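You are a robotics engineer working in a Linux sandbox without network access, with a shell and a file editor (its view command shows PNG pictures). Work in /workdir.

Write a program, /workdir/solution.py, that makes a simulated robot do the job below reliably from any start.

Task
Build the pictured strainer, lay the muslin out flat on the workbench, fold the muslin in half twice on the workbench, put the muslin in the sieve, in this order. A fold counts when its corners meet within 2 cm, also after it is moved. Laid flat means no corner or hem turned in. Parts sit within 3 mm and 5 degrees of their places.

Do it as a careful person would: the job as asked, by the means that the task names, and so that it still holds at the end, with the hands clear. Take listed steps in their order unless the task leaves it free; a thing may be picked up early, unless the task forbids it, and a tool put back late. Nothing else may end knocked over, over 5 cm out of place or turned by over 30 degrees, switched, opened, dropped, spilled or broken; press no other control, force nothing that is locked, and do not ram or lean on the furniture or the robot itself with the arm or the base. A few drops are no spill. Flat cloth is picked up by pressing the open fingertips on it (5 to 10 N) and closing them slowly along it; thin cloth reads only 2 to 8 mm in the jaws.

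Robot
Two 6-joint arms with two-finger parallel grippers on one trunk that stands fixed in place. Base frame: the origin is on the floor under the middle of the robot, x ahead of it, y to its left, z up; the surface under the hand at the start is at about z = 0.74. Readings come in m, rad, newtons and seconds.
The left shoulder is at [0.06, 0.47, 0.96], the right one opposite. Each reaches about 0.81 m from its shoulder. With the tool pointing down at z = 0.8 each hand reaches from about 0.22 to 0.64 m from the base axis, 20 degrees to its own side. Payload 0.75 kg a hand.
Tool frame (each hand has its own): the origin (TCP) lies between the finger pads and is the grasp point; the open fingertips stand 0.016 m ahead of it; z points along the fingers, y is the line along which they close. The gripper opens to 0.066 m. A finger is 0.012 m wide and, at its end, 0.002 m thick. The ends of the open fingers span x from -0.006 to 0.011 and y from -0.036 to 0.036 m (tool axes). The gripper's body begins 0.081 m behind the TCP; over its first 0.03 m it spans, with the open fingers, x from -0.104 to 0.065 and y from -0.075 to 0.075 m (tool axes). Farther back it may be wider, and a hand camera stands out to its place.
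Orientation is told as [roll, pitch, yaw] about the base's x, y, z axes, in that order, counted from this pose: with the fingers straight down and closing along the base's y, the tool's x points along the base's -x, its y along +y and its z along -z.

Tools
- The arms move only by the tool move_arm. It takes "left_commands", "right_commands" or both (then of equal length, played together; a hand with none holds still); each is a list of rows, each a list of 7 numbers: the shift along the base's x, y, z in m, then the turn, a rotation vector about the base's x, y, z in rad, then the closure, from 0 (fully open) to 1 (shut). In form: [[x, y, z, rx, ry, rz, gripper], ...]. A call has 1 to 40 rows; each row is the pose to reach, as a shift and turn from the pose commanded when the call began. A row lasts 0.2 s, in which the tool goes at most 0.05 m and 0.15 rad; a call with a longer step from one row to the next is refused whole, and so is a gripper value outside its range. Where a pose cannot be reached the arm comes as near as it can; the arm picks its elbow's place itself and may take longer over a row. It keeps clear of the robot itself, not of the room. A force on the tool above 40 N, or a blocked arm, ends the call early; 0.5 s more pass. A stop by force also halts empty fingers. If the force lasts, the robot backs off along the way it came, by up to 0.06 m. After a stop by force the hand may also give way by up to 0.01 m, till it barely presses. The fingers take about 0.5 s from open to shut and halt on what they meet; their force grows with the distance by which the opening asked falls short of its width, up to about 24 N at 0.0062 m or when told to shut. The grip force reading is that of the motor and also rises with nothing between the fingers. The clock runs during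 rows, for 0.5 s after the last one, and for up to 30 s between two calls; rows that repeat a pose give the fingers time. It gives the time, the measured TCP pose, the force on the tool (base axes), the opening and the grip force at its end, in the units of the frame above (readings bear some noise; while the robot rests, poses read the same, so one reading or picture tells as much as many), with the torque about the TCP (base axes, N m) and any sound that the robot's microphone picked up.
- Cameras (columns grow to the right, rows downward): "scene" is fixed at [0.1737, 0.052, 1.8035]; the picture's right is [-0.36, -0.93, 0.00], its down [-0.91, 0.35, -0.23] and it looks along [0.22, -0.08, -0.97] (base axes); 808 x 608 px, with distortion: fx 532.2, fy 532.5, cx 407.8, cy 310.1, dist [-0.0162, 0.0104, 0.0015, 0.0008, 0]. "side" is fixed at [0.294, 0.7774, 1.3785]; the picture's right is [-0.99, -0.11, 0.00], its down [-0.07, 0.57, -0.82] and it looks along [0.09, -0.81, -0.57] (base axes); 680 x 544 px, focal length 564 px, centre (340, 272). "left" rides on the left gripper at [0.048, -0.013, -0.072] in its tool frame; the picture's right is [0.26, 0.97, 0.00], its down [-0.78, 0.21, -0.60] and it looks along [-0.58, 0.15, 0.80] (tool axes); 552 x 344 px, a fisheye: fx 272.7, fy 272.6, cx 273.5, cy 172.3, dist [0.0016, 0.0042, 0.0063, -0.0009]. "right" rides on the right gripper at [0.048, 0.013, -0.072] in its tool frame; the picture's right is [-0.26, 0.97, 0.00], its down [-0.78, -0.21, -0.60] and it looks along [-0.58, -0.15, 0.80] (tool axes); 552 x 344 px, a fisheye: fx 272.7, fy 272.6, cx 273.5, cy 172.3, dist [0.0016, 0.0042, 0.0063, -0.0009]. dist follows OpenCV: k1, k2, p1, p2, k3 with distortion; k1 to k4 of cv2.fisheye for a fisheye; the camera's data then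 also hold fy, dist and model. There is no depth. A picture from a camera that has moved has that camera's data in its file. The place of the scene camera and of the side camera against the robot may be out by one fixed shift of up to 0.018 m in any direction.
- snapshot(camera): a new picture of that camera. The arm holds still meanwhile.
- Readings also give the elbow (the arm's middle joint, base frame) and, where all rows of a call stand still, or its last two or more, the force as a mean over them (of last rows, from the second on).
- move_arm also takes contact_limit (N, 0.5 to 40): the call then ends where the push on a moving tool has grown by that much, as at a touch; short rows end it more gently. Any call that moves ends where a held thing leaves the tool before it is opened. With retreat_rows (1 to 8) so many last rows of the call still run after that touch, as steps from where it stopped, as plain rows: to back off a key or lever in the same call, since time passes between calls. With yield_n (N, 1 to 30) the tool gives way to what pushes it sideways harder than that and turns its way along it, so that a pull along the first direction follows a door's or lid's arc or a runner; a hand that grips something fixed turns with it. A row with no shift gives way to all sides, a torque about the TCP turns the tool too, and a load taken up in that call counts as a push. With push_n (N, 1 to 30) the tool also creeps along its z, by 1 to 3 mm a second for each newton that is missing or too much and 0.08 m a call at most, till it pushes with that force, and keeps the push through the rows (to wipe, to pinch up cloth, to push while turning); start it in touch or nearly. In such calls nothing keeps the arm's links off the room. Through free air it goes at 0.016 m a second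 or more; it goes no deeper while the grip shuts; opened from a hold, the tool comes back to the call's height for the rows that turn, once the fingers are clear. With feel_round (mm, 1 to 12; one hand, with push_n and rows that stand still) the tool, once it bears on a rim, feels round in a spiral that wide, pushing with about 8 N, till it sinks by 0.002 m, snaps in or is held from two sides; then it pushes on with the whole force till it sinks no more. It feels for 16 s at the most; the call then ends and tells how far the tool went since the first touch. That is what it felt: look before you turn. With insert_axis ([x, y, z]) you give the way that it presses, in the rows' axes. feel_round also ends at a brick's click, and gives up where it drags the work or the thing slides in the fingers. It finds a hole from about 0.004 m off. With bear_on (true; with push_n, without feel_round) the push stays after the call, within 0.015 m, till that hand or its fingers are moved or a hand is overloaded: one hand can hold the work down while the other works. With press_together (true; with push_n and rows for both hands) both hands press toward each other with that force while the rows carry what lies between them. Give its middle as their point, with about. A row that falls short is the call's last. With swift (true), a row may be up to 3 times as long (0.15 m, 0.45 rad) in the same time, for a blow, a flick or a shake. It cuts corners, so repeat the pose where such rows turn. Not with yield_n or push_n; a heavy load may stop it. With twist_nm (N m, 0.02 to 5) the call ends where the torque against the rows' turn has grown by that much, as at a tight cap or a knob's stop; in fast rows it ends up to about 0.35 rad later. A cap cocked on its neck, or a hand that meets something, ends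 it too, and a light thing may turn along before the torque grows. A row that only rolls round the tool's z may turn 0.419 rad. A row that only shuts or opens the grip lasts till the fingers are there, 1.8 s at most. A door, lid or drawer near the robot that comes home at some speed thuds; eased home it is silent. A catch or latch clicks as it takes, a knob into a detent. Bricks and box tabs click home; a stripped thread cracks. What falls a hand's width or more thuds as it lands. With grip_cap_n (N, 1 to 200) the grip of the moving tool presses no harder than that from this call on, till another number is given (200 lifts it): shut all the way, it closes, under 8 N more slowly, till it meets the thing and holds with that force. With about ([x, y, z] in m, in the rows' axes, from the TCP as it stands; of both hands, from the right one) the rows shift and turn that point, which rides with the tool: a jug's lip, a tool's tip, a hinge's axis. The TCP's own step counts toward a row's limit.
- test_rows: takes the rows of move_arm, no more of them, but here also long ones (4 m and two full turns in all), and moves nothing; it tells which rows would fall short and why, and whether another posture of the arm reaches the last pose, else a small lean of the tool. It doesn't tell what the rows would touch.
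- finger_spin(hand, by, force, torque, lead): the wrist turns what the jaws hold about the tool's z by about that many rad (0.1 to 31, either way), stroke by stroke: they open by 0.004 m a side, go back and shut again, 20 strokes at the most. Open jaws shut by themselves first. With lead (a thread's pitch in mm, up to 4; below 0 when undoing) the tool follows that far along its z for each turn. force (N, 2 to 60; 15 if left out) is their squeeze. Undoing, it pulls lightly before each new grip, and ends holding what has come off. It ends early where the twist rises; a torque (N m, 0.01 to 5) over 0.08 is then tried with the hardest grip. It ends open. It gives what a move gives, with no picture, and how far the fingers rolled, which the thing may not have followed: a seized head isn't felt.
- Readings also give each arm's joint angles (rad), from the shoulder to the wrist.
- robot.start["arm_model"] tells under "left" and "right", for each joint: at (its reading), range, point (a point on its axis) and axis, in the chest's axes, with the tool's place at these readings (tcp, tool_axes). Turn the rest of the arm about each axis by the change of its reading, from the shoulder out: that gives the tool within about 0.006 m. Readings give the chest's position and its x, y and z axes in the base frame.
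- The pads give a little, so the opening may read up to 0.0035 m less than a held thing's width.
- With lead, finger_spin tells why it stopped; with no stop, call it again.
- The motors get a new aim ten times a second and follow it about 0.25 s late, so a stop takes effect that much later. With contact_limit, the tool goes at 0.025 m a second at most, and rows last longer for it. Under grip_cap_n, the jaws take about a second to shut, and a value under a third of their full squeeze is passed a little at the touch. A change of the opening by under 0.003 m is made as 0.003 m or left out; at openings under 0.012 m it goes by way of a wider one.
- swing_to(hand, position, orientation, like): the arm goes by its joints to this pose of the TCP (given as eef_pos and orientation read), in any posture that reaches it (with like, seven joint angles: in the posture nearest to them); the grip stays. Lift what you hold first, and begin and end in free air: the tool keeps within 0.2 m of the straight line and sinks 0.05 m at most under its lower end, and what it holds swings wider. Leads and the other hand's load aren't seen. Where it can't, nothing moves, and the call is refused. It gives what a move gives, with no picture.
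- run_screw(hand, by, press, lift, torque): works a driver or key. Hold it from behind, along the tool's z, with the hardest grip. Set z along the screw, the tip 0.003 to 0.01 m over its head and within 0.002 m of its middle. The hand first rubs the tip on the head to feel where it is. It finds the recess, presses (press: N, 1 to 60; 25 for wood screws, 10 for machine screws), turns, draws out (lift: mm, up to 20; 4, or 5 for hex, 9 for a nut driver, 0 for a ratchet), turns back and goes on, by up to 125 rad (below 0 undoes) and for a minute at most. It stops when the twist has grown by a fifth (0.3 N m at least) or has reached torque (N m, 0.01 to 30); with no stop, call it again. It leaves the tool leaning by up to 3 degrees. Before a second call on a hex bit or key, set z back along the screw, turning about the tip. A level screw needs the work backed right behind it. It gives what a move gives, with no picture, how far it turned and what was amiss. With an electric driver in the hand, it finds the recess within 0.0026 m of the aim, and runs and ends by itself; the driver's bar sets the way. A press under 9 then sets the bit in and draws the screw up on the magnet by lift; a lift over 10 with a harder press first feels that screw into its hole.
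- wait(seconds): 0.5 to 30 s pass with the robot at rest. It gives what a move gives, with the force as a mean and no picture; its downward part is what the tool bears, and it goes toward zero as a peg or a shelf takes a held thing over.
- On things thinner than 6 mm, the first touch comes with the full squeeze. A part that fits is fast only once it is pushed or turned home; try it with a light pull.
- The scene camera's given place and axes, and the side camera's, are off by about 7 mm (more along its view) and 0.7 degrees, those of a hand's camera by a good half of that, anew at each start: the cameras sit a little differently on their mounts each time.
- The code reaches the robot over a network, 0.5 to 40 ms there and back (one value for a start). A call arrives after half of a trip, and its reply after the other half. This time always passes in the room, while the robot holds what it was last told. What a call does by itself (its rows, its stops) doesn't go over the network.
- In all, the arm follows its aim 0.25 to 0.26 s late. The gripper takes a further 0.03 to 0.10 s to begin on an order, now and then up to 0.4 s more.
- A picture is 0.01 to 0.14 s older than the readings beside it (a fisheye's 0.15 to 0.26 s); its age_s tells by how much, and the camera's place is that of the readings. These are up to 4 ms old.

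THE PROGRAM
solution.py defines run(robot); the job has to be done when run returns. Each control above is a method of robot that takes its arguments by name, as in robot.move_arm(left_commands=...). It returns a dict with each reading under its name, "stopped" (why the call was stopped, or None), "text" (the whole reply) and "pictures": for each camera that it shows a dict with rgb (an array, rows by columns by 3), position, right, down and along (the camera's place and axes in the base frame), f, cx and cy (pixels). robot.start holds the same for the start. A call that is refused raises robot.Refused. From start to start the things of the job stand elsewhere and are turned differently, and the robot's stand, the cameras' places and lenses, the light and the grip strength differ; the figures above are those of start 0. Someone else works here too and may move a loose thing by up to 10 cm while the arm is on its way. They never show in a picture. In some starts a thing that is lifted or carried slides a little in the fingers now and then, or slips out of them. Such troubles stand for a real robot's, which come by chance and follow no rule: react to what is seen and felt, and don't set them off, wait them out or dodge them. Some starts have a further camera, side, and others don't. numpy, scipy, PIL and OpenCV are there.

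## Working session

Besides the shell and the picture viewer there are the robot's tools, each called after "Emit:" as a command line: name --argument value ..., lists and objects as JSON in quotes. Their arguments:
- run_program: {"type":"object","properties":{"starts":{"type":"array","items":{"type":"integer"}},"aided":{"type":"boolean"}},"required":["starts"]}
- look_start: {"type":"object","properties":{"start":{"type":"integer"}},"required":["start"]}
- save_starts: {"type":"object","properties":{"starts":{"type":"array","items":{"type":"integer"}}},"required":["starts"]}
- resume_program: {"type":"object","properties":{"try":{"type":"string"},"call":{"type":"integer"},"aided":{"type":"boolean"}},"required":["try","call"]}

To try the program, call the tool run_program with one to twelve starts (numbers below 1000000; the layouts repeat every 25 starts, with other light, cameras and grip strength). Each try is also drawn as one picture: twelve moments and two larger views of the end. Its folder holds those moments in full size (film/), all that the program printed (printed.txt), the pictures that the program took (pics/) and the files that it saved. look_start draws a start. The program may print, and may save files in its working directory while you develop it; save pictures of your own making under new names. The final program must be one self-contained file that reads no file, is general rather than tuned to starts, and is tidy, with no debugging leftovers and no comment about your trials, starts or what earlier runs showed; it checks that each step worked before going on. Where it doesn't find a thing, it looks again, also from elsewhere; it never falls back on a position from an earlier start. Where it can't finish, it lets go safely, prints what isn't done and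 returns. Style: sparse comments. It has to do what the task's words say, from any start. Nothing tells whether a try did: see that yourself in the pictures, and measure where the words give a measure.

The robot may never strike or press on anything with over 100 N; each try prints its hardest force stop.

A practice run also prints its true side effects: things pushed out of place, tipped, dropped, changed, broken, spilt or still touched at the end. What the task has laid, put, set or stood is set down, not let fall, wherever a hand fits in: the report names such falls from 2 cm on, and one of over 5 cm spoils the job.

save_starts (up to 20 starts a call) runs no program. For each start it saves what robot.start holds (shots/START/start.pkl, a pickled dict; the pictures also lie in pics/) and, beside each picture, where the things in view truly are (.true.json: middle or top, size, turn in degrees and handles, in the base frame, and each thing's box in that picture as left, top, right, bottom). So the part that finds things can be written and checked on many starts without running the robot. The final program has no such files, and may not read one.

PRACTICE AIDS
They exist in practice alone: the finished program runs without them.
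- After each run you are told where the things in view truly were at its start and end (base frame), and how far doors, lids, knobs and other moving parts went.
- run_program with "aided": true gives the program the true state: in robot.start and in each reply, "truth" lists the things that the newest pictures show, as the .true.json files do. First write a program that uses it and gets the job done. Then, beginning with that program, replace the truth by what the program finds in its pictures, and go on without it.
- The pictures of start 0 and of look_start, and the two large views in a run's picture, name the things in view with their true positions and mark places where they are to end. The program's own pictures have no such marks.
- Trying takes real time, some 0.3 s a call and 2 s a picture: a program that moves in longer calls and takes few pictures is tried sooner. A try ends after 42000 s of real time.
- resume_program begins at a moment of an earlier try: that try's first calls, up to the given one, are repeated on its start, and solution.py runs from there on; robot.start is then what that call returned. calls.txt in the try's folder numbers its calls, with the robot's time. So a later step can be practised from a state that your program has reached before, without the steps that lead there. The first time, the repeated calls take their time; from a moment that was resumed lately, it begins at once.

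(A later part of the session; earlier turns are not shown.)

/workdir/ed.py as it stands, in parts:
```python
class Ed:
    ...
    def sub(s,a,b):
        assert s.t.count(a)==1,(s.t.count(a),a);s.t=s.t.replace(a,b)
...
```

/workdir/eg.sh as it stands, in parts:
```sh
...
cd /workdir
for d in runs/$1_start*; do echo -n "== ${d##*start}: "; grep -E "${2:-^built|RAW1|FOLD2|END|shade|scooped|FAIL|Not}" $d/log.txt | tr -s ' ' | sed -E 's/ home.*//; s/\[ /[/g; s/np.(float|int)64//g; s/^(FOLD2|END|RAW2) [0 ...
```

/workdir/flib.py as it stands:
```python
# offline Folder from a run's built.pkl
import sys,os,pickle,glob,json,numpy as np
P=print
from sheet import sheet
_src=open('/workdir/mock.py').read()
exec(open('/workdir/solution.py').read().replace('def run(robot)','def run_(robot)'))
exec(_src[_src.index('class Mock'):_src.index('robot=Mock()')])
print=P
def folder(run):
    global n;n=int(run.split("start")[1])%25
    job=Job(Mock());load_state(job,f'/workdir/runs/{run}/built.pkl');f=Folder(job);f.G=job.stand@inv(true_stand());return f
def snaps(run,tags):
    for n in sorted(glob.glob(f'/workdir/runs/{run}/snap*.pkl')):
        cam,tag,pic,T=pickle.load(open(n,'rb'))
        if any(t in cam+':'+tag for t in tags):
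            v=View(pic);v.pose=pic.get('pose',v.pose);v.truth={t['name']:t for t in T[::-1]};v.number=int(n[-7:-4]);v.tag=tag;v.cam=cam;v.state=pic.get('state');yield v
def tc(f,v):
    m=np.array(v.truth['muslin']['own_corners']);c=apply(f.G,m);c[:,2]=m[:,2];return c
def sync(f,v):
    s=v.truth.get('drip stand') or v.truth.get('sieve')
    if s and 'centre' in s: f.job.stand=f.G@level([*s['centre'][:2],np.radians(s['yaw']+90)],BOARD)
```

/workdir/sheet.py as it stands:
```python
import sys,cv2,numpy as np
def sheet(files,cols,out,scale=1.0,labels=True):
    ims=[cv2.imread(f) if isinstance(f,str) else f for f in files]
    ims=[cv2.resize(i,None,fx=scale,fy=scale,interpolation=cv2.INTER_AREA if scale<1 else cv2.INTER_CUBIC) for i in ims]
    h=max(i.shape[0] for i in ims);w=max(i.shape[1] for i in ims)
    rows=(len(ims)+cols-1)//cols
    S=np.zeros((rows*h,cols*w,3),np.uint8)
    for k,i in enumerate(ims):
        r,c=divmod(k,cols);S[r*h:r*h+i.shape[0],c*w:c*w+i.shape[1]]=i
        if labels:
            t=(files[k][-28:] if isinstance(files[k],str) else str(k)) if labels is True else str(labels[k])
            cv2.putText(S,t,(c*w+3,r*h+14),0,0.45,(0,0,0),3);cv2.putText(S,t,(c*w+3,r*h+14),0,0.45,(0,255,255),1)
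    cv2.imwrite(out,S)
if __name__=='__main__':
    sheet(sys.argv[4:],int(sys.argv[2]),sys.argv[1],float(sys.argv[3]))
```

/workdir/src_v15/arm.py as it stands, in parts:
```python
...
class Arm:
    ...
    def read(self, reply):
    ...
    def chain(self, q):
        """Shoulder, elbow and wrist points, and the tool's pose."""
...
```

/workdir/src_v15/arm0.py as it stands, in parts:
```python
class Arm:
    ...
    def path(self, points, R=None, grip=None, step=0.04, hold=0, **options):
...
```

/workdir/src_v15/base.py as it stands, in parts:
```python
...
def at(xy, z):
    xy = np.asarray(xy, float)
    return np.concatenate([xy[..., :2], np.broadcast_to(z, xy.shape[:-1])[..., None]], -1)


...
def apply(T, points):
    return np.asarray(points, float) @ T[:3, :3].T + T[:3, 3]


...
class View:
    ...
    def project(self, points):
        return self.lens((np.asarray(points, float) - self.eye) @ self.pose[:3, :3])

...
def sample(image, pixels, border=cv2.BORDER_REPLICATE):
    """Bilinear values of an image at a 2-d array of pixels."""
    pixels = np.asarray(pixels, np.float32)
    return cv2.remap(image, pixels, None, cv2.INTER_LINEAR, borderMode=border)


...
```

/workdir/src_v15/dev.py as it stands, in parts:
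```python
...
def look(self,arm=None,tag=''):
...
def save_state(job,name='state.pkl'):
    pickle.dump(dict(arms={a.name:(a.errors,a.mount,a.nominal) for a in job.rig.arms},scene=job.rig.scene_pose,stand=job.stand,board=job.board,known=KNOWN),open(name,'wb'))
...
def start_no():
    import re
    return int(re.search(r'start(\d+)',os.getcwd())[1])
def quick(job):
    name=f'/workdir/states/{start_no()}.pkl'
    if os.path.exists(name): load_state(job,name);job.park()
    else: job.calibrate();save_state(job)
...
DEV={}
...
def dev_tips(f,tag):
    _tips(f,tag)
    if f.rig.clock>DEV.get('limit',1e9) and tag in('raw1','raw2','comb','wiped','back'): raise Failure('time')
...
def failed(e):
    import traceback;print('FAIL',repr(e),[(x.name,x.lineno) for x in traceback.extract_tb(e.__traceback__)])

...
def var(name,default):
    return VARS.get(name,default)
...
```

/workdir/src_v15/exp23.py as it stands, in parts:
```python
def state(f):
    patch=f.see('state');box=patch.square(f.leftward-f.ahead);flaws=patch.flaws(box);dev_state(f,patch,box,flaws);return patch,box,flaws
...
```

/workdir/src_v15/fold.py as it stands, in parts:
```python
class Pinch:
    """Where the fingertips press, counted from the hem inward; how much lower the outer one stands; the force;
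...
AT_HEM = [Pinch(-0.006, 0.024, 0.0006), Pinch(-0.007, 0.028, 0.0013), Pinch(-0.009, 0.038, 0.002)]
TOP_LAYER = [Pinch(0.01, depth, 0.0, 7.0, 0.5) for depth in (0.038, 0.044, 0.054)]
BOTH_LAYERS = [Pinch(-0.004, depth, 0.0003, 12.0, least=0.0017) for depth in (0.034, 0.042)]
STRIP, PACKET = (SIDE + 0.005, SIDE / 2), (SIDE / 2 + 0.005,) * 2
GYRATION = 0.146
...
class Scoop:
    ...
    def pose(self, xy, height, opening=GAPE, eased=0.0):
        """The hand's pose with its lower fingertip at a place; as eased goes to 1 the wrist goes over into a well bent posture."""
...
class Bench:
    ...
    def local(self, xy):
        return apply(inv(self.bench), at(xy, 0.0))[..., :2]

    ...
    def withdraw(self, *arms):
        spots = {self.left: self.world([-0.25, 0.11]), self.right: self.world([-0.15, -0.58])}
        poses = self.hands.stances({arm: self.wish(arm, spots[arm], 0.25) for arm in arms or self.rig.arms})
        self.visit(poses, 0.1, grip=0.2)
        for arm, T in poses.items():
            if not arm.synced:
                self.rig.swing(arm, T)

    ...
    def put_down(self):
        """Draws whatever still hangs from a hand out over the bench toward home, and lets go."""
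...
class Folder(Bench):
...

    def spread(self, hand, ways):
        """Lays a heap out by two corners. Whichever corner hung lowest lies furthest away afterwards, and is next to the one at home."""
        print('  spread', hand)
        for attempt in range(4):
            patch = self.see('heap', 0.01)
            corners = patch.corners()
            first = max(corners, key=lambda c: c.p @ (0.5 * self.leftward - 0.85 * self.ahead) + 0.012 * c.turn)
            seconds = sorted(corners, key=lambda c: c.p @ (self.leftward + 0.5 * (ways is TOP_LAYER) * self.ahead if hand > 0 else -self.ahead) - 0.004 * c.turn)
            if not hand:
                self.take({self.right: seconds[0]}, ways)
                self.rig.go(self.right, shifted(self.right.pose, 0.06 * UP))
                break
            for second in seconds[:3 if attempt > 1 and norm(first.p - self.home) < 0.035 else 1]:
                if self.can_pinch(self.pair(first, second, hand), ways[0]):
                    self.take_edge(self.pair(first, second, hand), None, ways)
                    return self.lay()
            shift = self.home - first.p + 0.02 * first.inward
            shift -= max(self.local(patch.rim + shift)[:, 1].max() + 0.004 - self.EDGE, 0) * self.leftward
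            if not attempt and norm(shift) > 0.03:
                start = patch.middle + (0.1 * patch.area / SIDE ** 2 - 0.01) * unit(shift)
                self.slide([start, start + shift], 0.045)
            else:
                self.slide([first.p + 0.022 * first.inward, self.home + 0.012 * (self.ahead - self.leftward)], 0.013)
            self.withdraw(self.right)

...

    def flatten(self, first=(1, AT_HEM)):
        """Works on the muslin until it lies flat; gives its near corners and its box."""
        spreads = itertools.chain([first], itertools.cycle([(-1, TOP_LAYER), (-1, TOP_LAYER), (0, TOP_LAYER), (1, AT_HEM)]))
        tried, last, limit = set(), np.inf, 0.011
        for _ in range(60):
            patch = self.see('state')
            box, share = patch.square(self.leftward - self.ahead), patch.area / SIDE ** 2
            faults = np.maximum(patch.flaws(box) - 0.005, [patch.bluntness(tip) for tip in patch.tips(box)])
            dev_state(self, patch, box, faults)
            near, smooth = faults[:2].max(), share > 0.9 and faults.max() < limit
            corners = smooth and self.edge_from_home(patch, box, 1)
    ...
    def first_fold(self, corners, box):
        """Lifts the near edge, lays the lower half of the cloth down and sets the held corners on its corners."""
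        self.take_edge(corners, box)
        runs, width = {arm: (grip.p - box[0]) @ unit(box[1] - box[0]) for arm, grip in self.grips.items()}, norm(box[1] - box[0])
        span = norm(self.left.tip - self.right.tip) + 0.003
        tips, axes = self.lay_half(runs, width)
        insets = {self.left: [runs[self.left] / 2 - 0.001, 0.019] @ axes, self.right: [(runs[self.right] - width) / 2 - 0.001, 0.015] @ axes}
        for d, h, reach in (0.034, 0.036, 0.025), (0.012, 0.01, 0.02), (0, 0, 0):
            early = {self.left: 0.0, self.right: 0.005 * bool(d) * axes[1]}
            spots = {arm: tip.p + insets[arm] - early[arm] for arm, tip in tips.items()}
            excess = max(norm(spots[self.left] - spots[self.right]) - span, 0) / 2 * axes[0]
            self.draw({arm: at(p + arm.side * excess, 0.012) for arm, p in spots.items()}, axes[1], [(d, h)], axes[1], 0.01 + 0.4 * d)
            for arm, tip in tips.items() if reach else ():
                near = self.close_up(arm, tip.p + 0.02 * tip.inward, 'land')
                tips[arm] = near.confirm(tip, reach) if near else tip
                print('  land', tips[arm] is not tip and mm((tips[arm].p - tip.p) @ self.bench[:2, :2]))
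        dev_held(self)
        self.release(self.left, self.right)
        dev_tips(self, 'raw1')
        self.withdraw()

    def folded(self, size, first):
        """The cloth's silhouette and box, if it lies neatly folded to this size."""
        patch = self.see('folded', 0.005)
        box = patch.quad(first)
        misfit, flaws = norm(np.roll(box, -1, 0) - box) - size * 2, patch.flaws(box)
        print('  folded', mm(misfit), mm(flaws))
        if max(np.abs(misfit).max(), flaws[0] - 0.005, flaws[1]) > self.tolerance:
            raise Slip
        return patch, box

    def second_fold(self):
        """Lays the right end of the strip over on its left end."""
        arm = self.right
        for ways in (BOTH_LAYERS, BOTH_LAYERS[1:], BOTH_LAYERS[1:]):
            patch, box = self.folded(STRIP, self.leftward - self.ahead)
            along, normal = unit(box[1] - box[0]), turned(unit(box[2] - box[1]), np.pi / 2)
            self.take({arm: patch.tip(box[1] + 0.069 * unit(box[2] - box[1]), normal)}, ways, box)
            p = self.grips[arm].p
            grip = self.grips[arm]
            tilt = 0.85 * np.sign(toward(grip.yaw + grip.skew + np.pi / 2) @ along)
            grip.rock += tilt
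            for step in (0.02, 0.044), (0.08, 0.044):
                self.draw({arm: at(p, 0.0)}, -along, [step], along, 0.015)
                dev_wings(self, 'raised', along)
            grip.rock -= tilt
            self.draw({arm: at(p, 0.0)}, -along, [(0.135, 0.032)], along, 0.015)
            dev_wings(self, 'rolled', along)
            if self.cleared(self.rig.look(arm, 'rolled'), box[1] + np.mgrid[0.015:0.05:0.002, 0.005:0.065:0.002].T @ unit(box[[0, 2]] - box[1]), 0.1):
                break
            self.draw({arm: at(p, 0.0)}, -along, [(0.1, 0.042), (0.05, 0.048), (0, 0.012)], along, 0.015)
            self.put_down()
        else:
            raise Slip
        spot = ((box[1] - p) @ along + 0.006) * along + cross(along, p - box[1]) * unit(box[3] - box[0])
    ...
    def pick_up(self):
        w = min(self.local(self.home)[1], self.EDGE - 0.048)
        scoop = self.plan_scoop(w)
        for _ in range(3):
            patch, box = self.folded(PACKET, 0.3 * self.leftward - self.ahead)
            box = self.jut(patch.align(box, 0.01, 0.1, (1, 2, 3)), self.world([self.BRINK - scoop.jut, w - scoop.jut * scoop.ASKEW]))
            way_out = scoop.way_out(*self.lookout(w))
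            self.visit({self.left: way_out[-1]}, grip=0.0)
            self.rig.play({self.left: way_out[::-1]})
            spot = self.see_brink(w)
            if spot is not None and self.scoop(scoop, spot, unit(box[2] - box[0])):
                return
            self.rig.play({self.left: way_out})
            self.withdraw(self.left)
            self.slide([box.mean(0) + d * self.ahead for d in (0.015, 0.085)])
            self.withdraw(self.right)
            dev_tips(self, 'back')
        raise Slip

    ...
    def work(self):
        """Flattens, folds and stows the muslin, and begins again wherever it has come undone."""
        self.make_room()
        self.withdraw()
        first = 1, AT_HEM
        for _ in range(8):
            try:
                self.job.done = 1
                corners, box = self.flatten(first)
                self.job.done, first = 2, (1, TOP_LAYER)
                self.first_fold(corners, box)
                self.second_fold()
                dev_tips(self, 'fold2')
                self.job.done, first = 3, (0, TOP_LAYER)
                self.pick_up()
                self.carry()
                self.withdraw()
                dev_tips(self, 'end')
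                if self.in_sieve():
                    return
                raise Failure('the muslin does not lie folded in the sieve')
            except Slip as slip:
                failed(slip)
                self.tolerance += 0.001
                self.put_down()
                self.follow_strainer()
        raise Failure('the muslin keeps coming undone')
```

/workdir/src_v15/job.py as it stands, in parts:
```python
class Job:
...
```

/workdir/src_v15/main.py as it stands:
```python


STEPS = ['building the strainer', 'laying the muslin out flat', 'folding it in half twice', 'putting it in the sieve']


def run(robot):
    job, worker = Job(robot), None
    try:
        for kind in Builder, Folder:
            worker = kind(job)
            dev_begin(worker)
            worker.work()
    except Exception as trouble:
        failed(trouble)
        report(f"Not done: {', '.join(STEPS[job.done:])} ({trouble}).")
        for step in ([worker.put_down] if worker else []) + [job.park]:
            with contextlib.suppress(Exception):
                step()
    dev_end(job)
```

```bash
cd /workdir && for s in 116 122; do echo "=== $s"; grep -v -E "slide|raised|land|stub" runs/078_start$s/log.txt | tr -s ' ' | sed -E 's/\[ /[/g; s/np.(float|int)64//g' | cut -c1-110; done; grep -h "folded" runs/078*/log.txt | tr -s ' ' | tr '\n' ';'
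```

```text
=== 116
built 204 home [-216 -214]
state 206 0.21 # 72
 spread 1
 pinch H0 l0.0 t13 s18 r1.9 t17 s5 # 77
 pinch H1 l0.3 t14 s18 # 79
 SLIP take
state 232 0.21 # 80
 spread -1
 pinch T0 l1.6 t10 s91 r0.0 t43 s-79 # 85
 STOP 261.4 stroke<pinch<take<take_edge< in row 8 (right hand): the held thing left t
 pinch T1 r0.0 t38 s-85 # 87
 pinch T2 r1.9 t24 s-79 # 89
 stretch [-2, 0, 2, 8] 260
 hang [228 192] f 7 6
 STOP 296.2 release<put_down<flatten<wor in row 4 (left hand): the force on the tool 
state 305 0.41 # 92
 spread -1
 pinch T0 l1.6 t14 s5 r1.6 t23 s-5 # 97
 stretch [0, 7] 220
 hang [187 245] f 3 8
state 338 0.54 104/148z6 71/63z6 1/4z5 105/199z1 at [-124 -15] # 100
 spread 0
 pinch T0 r0.0 t27 s0 # 103
 pinch T1 r1.9 t15 s0 # 105
state 371 0.34 # 106
 spread 1
 pinch H0 l2.2 t25 s-5 r1.9 t55 s5 # 111
 stretch [0, 5, 14] 249
 hang [208 173] f -7 10
state 401 0.65 89/56z25 93/168z9 3/5z1 45/30z13 at [-41 31] # 114
 iron
state 423 0.89 49/48z1 5/5z3 1/3z1 26/19z11 at [10 -5] # 115
 iron
state 444 0.89 47/48z1 4/4z3 1/4z1 25/18z11 at [18 -11] # 116
 wipe
state 462 0.89 50/52z1 5/4z3 1/3z1 24/20z11 at [21 -13] # 117
 turn
 moved 0.9 [136 118] 51
 moved 0.93 [24 -19] 4
 moved 0.91 [-8 7] -1
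 moved 0.92 [-7 14] 0
state 513 0.88 26/24z11 46/54z1 3/2z3 0/4z1 at [-7 14] # 122
 iron
state 534 0.96 13/14z14 7/4z5 4/1z3 0/3z1 at [-7 -26] # 123
 wipe
state 546 0.96 9/8z11 7/4z5 4/1z3 0/3z1 at [-5 -25] # 124
 pinch H0 l2.2 t16 s-5 r1.9 t18 s5 # 128
 half [0 1] lead [-21 -20] w 11 off [2 3 -14 3] # 129
 half [7 1] lead [12 -10] w 12 off [1 2 5 -3] # 130
 half [1 1] lead [3 -6] w -1 off [1 2 5 -3] # 131
 held l [2 16 -1] [-30 11 10] r [-14 -13 -11] [2 -16 7]
RAW1 587 L [23 5] R [1 2] z [13 4 4 1] # 138
 folded [-4 2 6 4] [4 0 0 0]
 pinch B0 r8.1 t61 s0 # 141
 rolled 8.1 tilt 0.01 [-62 4 30] [-54 -167 16] # 147
 left behind 0.95 0.05
 folded [0 3 -1 5] [3 1 0 0]
 pinch B1 r2.4 t53 s0 # 151
 rolled 2.4 tilt 0.01 [-53 -24 39] [-49 -25 29] # 157
 left behind 0.0 1.0
 held2 2.4 tilt -0.0 [-55 -20 29] [-53 -19 18] # 164
RAW2 631 [-6 -6] [22 5] [6 9] [13 -22] z [11 3 7 35] gap 32 43 # 165
COMB 656 [10 -95] [7 11] [-4 6] [7 -11] z [4 1 3 16] gap 22 27 # 168
FAIL Failure('time') [('run', 2767), ('work', 2557), ('second_fold', 2390), ('dev_tips', 2686)]
Not done: folding it in half twice, putting it in the sieve (time).
DONE 659
=== 122
built 236 home [-216 -158]
strainer 0.68 [52 50] -3
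state 254 0.36 # 80
 spread 1
 pinch H0 l1.7 t22 s7 r2.0 t13 s5 # 86
 stretch [2, 1, 3, 12] 252
 hang [233 248] f 14 9
state 298 0.89 20/8z4 7/12z2 5/7z1 31/34z1 at [-3 2] # 89
 iron
state 318 0.99 1/7z5 4/5z1 3/6z1 6/3z2 at [5 1] # 90
 pinch H0 l2.2 t15 s-5 r1.7 t13 s5 # 94
 half [0 0] lead [5 -4] w -4 off [4 2 3 -1] # 95
 held l [-14 10 -10] [4 14 4] r [-15 -11 -11] [8 -10 1]
RAW1 344 L [-9 -3] R [8 4] z [1 14 2 1] # 102
 folded [0 -1 2 -3] [1 0 0 0]
 pinch B0 r2.0 t52 s0 # 105
 rolled 2.0 tilt 0.01 [-50 -4 50] [-42 -42 34] # 111
 left behind 0.0 1.0
 held2 2.0 tilt -0.01 [-45 -1 46] [-41 -43 23] # 118
RAW2 368 [20 -9] [-14 -4] [2 8] [15 -51] z [1 13 23 47] gap 60 70 # 119
COMB 393 [19 -106] [-4 -7] [-10 4] [-9 -4] z [1 8 10 15] gap 13 17 # 122
 shade 0 0 # 123
 shade 3 0 # 124
WIPED 421 [25 -104] [-5 -8] [-12 3] [-11 -3] z [1 6 7 10] gap 13 14 # 125
FOLD2 437 [20 -107] [-6 -4] [-12 8] [-9 -9] z [1 6 8 13] gap 17 18 # 128
 stance 0.003 [0.5 0.59 0.24] [15 21 27] [-0.47 0.38 -1.31] 44
 folded [14 -2 -1 0] [7 5 0 4]
 SLIP folded
FAIL Slip() [('work', 2560), ('pick_up', 2481), ('folded', 2352)]
strainer 0.6 [53 50] -3
state 442 0.27 # 131
 spread 0
 pinch T0 r1.7 t149 s0 # 134
state 471 0.28 # 135
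 spread -1
 STOP 481.2 stroke<pinch<take<take_edge< in row 8 (right hand): the held thing left t
 pinch T0 l2.2 t98 s56 r2.0 t19 s-5 # 140
 stretch [20] 147
 hang [145 170] f 8 16
state 506 0.3 # 143
 spread -1
 STOP 517.9 stroke<pinch<take<take_edge< in row 7 (left hand): the held thing left th
 pinch T0 l1.7 t52 s62 r1.7 t27 s-5 # 148
 stretch [19] 152
 hang [209 207] f 8 16
state 545 0.33 # 151
 spread 0
 STOP 562.2 stroke<pinch<take<spread<fla in row 2 (right hand): the held thing left t
 pinch T0 r0.0 t25 s0 # 154
 STOP 569.4 stroke<pinch<take<spread<fla in row 7 (right hand): the held thing left t
 pinch T1 r2.8 t24 s0 # 156
state 587 0.35 # 157
 spread 1
 pinch H0 l2.5 t3 s1 r2.5 t13 s5 # 162
 stretch [2, 2, 6] 242
 hang [136 225] f 16 7
FAIL Failure('time') [('run', 2767), ('work', 2554), ('flatten', 2255), ('dev_state', 2675)]
Not done: laying the muslin out flat, folding it in half twice, putting it in the sieve (time).
DONE 623
 folded [-1 5 3 4] [0 6 0 0]; folded [ 1 1 -2 0] [0 0 0 0]; folded [ 3 7 -6 -6] [0 2 7 0]; folded [1 0 2 4] [0 0 0 1]; folded [-2 3 1 -3] [1 0 0 2]; folded [ 4 -1 -2 -1] [4 0 0 0]; folded [-6 1 3 3] [0 0 0 0]; folded [-35 1 -30 4] [ 0 3 22 0]; SLIP folded;FAIL Slip() [('work', 2557), ('second_fold', 2359), ('folded', 2352)]; folded [-2 5 1 -2] [0 1 0 6]; folded [-11 9 -49 -1] [ 0 13 12 6]; SLIP folded;FAIL Slip() [('work', 2557), ('second_fold', 2359), ('folded', 2352)]; folded [0 0 5 4] [4 0 0 0]; folded [1 0 2 1] [1 0 0 1]; folded [ 1 1 3 -1] [0 0 1 0]; folded [ 0 -1 -1 1] [0 0 0 0]; folded [-4 2 2 1] [0 0 0 4]; folded [-1 1 0 -4] [0 0 0 0]; folded [-5 2 4 0] [0 0 0 1]; folded [-1 -2 -2 1] [0 0 0 0]; folded [-4 2 6 4] [4 0 0 0]; folded [ 0 3 -1 5] [3 1 0 0]; folded [-3 2 3 1] [2 9 0 0]; SLIP folded;FAIL Slip() [('work', 2557), ('second_fold',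 2359), ('folded', 2352)]; folded [-3 -4 1 -4] [0 0 0 2]; folded [ 1 1 -2 -4] [0 0 1 0]; folded [-10 0 3 2] [13 0 0 2]; SLIP folded;FAIL Slip() [('work', 2557), ('second_fold', 2359), ('folded', 2352)]; folded [-6 1 3 7] [4 0 0 0]; folded [ 3 -1 -2 3] [2 0 0 0]; folded [ 0 -1 2 -3] [1 0 0 0]; folded [14 -2 -1 0] [7 5 0 4]; SLIP folded;FAIL Slip() [('work', 2560), ('pick_up', 2481), ('folded', 2352)];
```

```bash
cd /workdir && cat > t93.py <<'E'
from flib import *
import re
rows=[]
for r in sorted(glob.glob('/workdir/runs/'+sys.argv[1]+'_*')):
    L=open(r+'/log.txt').read()
    for m in re.finditer(r'pinch B(\d) r([\d.]+) t(\d+).*# (\d+)\n  raised',L):
        g=re.search(r'(RAW2.*gap (\d+)(?:.|\n)*?(?:FOLD2.*gap (\d+)|DONE)|pinch B|FAIL)',L[m.end():])
        vs=[v for v in snaps(os.path.basename(r),['right:raised']) if int(m[4])<v.number<int(m[4])+6]
        if len(vs)>1: rows.append((int(g[3] or g[2] or 999),g[2],r,m[2],m[3],vs[1]))
for gap,raw,r,w,t,v in sorted(rows,key=lambda x:x[0]):
    T=v.state['right']['pose'];s=-np.sign(T[2,1])
    grid=np.mgrid[-0.05:-0.015:0.001,0:0.1:0.001].T
    px=v.project(apply(T,at(grid*[1,s],0.012)))
    light=sample(np.float32(v.rgb).mean(-1),px);ref=np.percentile(light[40:],85)
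    print(r.split('start')[1],w,raw,gap,s,round(ref),(100*light[:60].reshape(12,-1).mean(1)/ref).astype(int),(light[14:30]>.85*ref).mean().round(2))
print(px[[14,14,30,30],[0,-1,0,-1]].round())
E
python3 t93.py '07[78]'
```

```text
113 2.2 26 3 1.0 186 [22 22 22 22 22 22 22 26 33 35 36 36] 0.0
115 2.2 10 4 1.0 39 [18 15 15 15 17 20 24 29 36 44 54 69] 0.16
52 3.0 12 6 1.0 170 [23 21 20 20 20 20 21 30 33 32 34 47] 0.0
62 3.1 11 7 1.0 153 [28 27 27 27 27 27 30 39 49 60 66 67] 0.0
119 2.9 15 8 1.0 216 [38 23 23 22 22 22 22 24 27 27 27 30] 0.0
60 2.2 43 9 1.0 158 [20 20 20 20 20 21 24 32 44 51 52 53] 0.0
109 3.0 19 9 1.0 187 [25 25 25 25 25 25 28 37 45 46 46 52] 0.0
100 3.1 23 13 1.0 162 [27 26 26 26 26 26 27 31 40 49 51 50] 0.0
103 2.0 16 15 1.0 139 [26 25 24 24 23 23 23 23 23 23 22 22] 0.0
106 4.9 16 16 1.0 57 [123  56  56  59  63  69  72  73  73  83  87  85] 0.07
122 2.0 60 17 1.0 159 [23 22 22 22 22 23 26 31 34 38 52 75] 0.0
120 3.1 13 18 1.0 186 [20 20 20 20 20 20 20 19 19 19 19 20] 0.0
57 2.0 41 24 1.0 202 [26 26 26 26 26 26 28 35 44 53 58 60] 0.0
51 2.8 39 27 1.0 128 [26 25 25 25 25 26 34 45 50 52 59 74] 0.0
54 3.2 43 28 1.0 149 [63 29 34 31 27 27 27 27 30 38 46 49] 0.0
116 2.4 32 32 1.0 146 [18 18 18 18 18 20 27 40 50 54 59 73] 0.0
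56 1.9 35 36 1.0 178 [28 28 28 27 26 27 27 30 35 39 42 44] 0.0
59 2.2 54 38 1.0 151 [24 24 24 24 24 24 30 43 48 48 52 66] 0.0
66 2.2 47 45 1.0 157 [26 26 26 26 26 29 40 53 65 69 68 71] 0.01
101 2.3 51 59 1.0 165 [26 26 26 26 25 25 27 30 31 34 47 68] 0.0
50 1.8 143 74 1.0 163 [20 20 20 20 20 20 21 29 34 33 33 37] 0.0
104 9.2 None 999 1.0 162 [68 34 22 20 20 20 20 20 26 35 39 38] 0.0
104 1.9 None 999 1.0 171 [19 18 18 18 18 18 19 29 35 34 33 37] 0.0
116 8.1 None 999 1.0 138 [27 19 19 19 19 19 23 34 47 57 59 58] 0.0
[[324. 228.]
 [312. 172.]
 [357. 220.]
 [352. 163.]]
```

```bash
cd /workdir && sed -i 's/-0.05:-0.015:0.001/0.025:0.055:0.001/' t93.py && python3 t93.py '07[78]'
```

```text
113 2.2 26 3 1.0 162 [ 86  62  53  70  77  96 112  93  56  60  71  91] 0.55
115 2.2 10 4 1.0 149 [ 46  36  40  48  52  58  74  93  98 100 100  98] 0.0
52 3.0 12 6 1.0 113 [124 124 104  74  60  54  73  78  81  88  94  92] 0.16
62 3.1 11 7 1.0 169 [122 108  75  48  39  46  59  85  94  97  96  97] 0.01
119 2.9 15 8 1.0 210 [ 78  73  49  55  61  82  92  95  98 100 100  97] 0.17
60 2.2 43 9 1.0 156 [56 51 52 24 29 51 79 87 94 99 98 96] 0.0
109 3.0 19 9 1.0 201 [99 92 77 63 45 30 33 57 84 91 95 96] 0.0
100 3.1 23 13 1.0 169 [78 68 64 56 45 54 72 86 91 94 97 97] 0.0
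103 2.0 16 15 1.0 159 [111 115 107 106  99  87  78  77  81  72  83  90] 0.86
106 4.9 16 16 1.0 170 [88 73 56 41 43 52 82 93 96 98 99 99] 0.0
122 2.0 60 17 1.0 181 [45 46 36 29 40 60 74 80 85 89 92 93] 0.0
120 3.1 13 18 1.0 155 [ 68  59  39  42  46  58  71  88  96  99 100  96] 0.0
57 2.0 41 24 1.0 204 [75 84 79 56 51 59 59 66 81 90 95 96] 0.24
51 2.8 39 27 1.0 157 [ 99 101  84  73  64  61  71  67  63  86  94  95] 0.32
54 3.2 43 28 1.0 159 [112  97  70  71  82  89  94  95  97  99 100  99] 0.55
116 2.4 32 32 1.0 125 [82 69 67 60 44 45 61 80 86 91 93 94] 0.0
56 1.9 35 36 1.0 154 [106  73  95 122 130 131 126 119 101  97  93  95] 0.97
59 2.2 54 38 1.0 195 [59 64 58 61 52 59 68 78 87 92 95 95] 0.15
66 2.2 47 45 1.0 137 [ 99  69  92 114 114  82  79 104 104 100  97  95] 0.83
101 2.3 51 59 1.0 194 [48 73 86 86 87 91 93 81 75 84 89 93] 0.72
50 1.8 143 74 1.0 160 [84 68 49 38 55 67 78 84 90 96 98 98] 0.0
104 9.2 None 999 1.0 167 [ 85  73  73  57  50  62  72  82  92  98 100  98] 0.08
104 1.9 None 999 1.0 161 [49 41 47 55 69 81 85 91 97 99 97 94] 0.02
116 8.1 None 999 1.0 118 [139 123  84  56  46  41  64  87  98  98  94  92] 0.0
[[287.  71.]
 [263. -17.]
 [336.  61.]
 [316. -29.]]
```

```bash
cd /workdir && cat > e1.py <<'E'
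from ed import *
with Ed('fold.py') as e:
    e.sub('''def spread(self, hand, ways):
        """Lays a heap out by two corners. Whichever corner hung lowest lies furthest away afterwards, and is next to the one at home."""''',
    '''def spread(self, hand, ways, side):
        """Lays a heap out by the corner at home and the one furthest to a side, or by that one alone if hand is 0.

        Whichever corner hung lowest lies furthest away afterwards."""''')
    e.sub("key=lambda c: c.p @ (self.leftward + 0.5 * (ways is TOP_LAYER) * self.ahead if hand > 0 else -self.ahead) - 0.004 * c.turn)","key=lambda c: -self.local(c.p) @ side - 0.004 * c.turn)")
    e.sub("def flatten(self, first=(1, AT_HEM)):","def flatten(self, first):")
    e.sub("itertools.chain([first], itertools.cycle([(-1, TOP_LAYER), (-1, TOP_LAYER), (0, TOP_LAYER), (1, AT_HEM)]))","itertools.chain(first, itertools.cycle(FOR_HEAP))")
    e.sub("STRIP, PACKET = ","""FOR_HEAP = [(1, AT_HEM, (0, -1)), (-1, TOP_LAYER, (1, 0)), (-1, TOP_LAYER, (1, 0)), (0, TOP_LAYER, (1, 0))]
FOR_STRIP, FOR_PACKET = [(1, TOP_LAYER, (-0.5, -1)), FOR_HEAP[1]], [(0, TOP_LAYER, (-1, 0.3))]
STRIP, PACKET = """)
    e.sub("first = 1, AT_HEM\n","first = []\n")
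    e.sub("2, (1, TOP_LAYER)","2, FOR_STRIP")
    e.sub("3, (0, TOP_LAYER)","3, FOR_PACKET")
    e.sub("[runs[self.left] / 2 - 0.001, 0.019]","[runs[self.left] / 2 + 0.001, 0.017]")
    e.sub("width) / 2 - 0.001, 0.015]","width) / 2 + 0.002, 0.015]")
    e.sub("box[1] + 0.069 * unit","box[1] + var('aside', 0.064) * unit")
    e.sub("""            grip.rock -= tilt
""","""            self.split(arm)
            grip.rock -= tilt
""")
    e.sub("    def second_fold(self):",'''    def split(self, arm):
        """Whether the upper layer's corner has flopped forward, into what should be the shadow of the raised end."""
        view, inner = self.rig.look(arm, 'split'), -np.sign(arm.pose[2, 1])
        light = sample(np.float32(view.rgb).mean(-1), view.project(apply(arm.pose, at(np.mgrid[0.025:0.05:0.001, 0:0.1:0.001].T * [1, inner], 0.012))))
        print('  split', np.mean(light[15:30] > 0.88 * np.percentile(light[40:], 85)).round(2))
        return np.mean(light[15:30] > 0.88 * np.percentile(light[40:], 85)) > 0.2

    def second_fold(self):''')
    e.sub("def folded(self, size, first):","def folded(self, size, first, slack=0.0):")
    e.sub("> self.tolerance:","> self.tolerance + slack:")
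    e.sub("self.folded(PACKET, 0.3 * self.leftward - self.ahead)","self.folded(PACKET, 0.3 * self.leftward - self.ahead, 0.008)")
E
python3 e1.py; cat > src/exp30.py <<'E'


def run(robot):
    global BOTH_LAYERS
    depth=(0.044,0.052)[start_no()%2]
    BOTH_LAYERS=[Pinch(-0.004,d,0.0007,12.0,least=0.0017) for d in (depth,depth+0.006)]
    job=Job(robot);quick(job);f=Folder(job);save_state(job,'built.pkl');print('built',round(job.rig.clock),depth);DEV['limit']=job.rig.clock+330
    f.withdraw();first=[]
    try:
        while job.rig.clock<DEV['limit']:
            try:
                corners,box=f.flatten(first);first=FOR_STRIP
                f.first_fold(corners,box);f.second_fold();dev_tips(f,'fold2');first=FOR_PACKET
            except Slip as s:
                f.tolerance+=.001;f.put_down()
    except Exception as e: failed(e)
    print('DONE',round(job.rig.clock))
E
./mk.sh src/dev.py src/main.py && timeout 550 python3 smoke.py 077_start62 | tail -12; ./mk.sh src/dev.py src/exp30.py; for d in runs/07[678]_*; do s=${d##*start}; grep -A1 "^built" $d/log.txt | grep -q "^strainer" || echo -n "$s "; done; ls states; ls runs/078_start104 | grep -v snap
```

```text
built strainer state spread slide slide pinch stretch hang state iron slide slide state wipe state turn slide moved slide moved slide moved state pinch half land land land land held RAW1 folded pinch raised raised split rolled left stub held2 RAW2 slide slide COMB shade shade WIPED slide FOLD2 stance folded slide jutted slide jutted brink low scooped left UP DOWN END in DONE
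27 30 36 39 41 52 54 60 63 66 104 113 116 119 120 0.pkl
1.pkl
11.pkl
14.pkl
16.pkl
2.pkl
20.pkl
22.pkl
3.pkl
47.pkl
5.pkl
7.pkl
72.pkl
9.pkl
97.pkl
build.txt
built.pkl
calls.txt
film
film.png
log.txt
pics
printed.txt
solution.py
state.pkl
```

```bash
cd /workdir && grep -n -B2 "dev_save" src/build.py; for s in 27 30 36 39 52 54 104 113 116 119 63; do cp runs/07[678]_start$s/state.pkl states/$s.pkl; done
```

```text
433-    def work(self):
434-        self.job.calibrate()
435:        dev_save(self.job)
```

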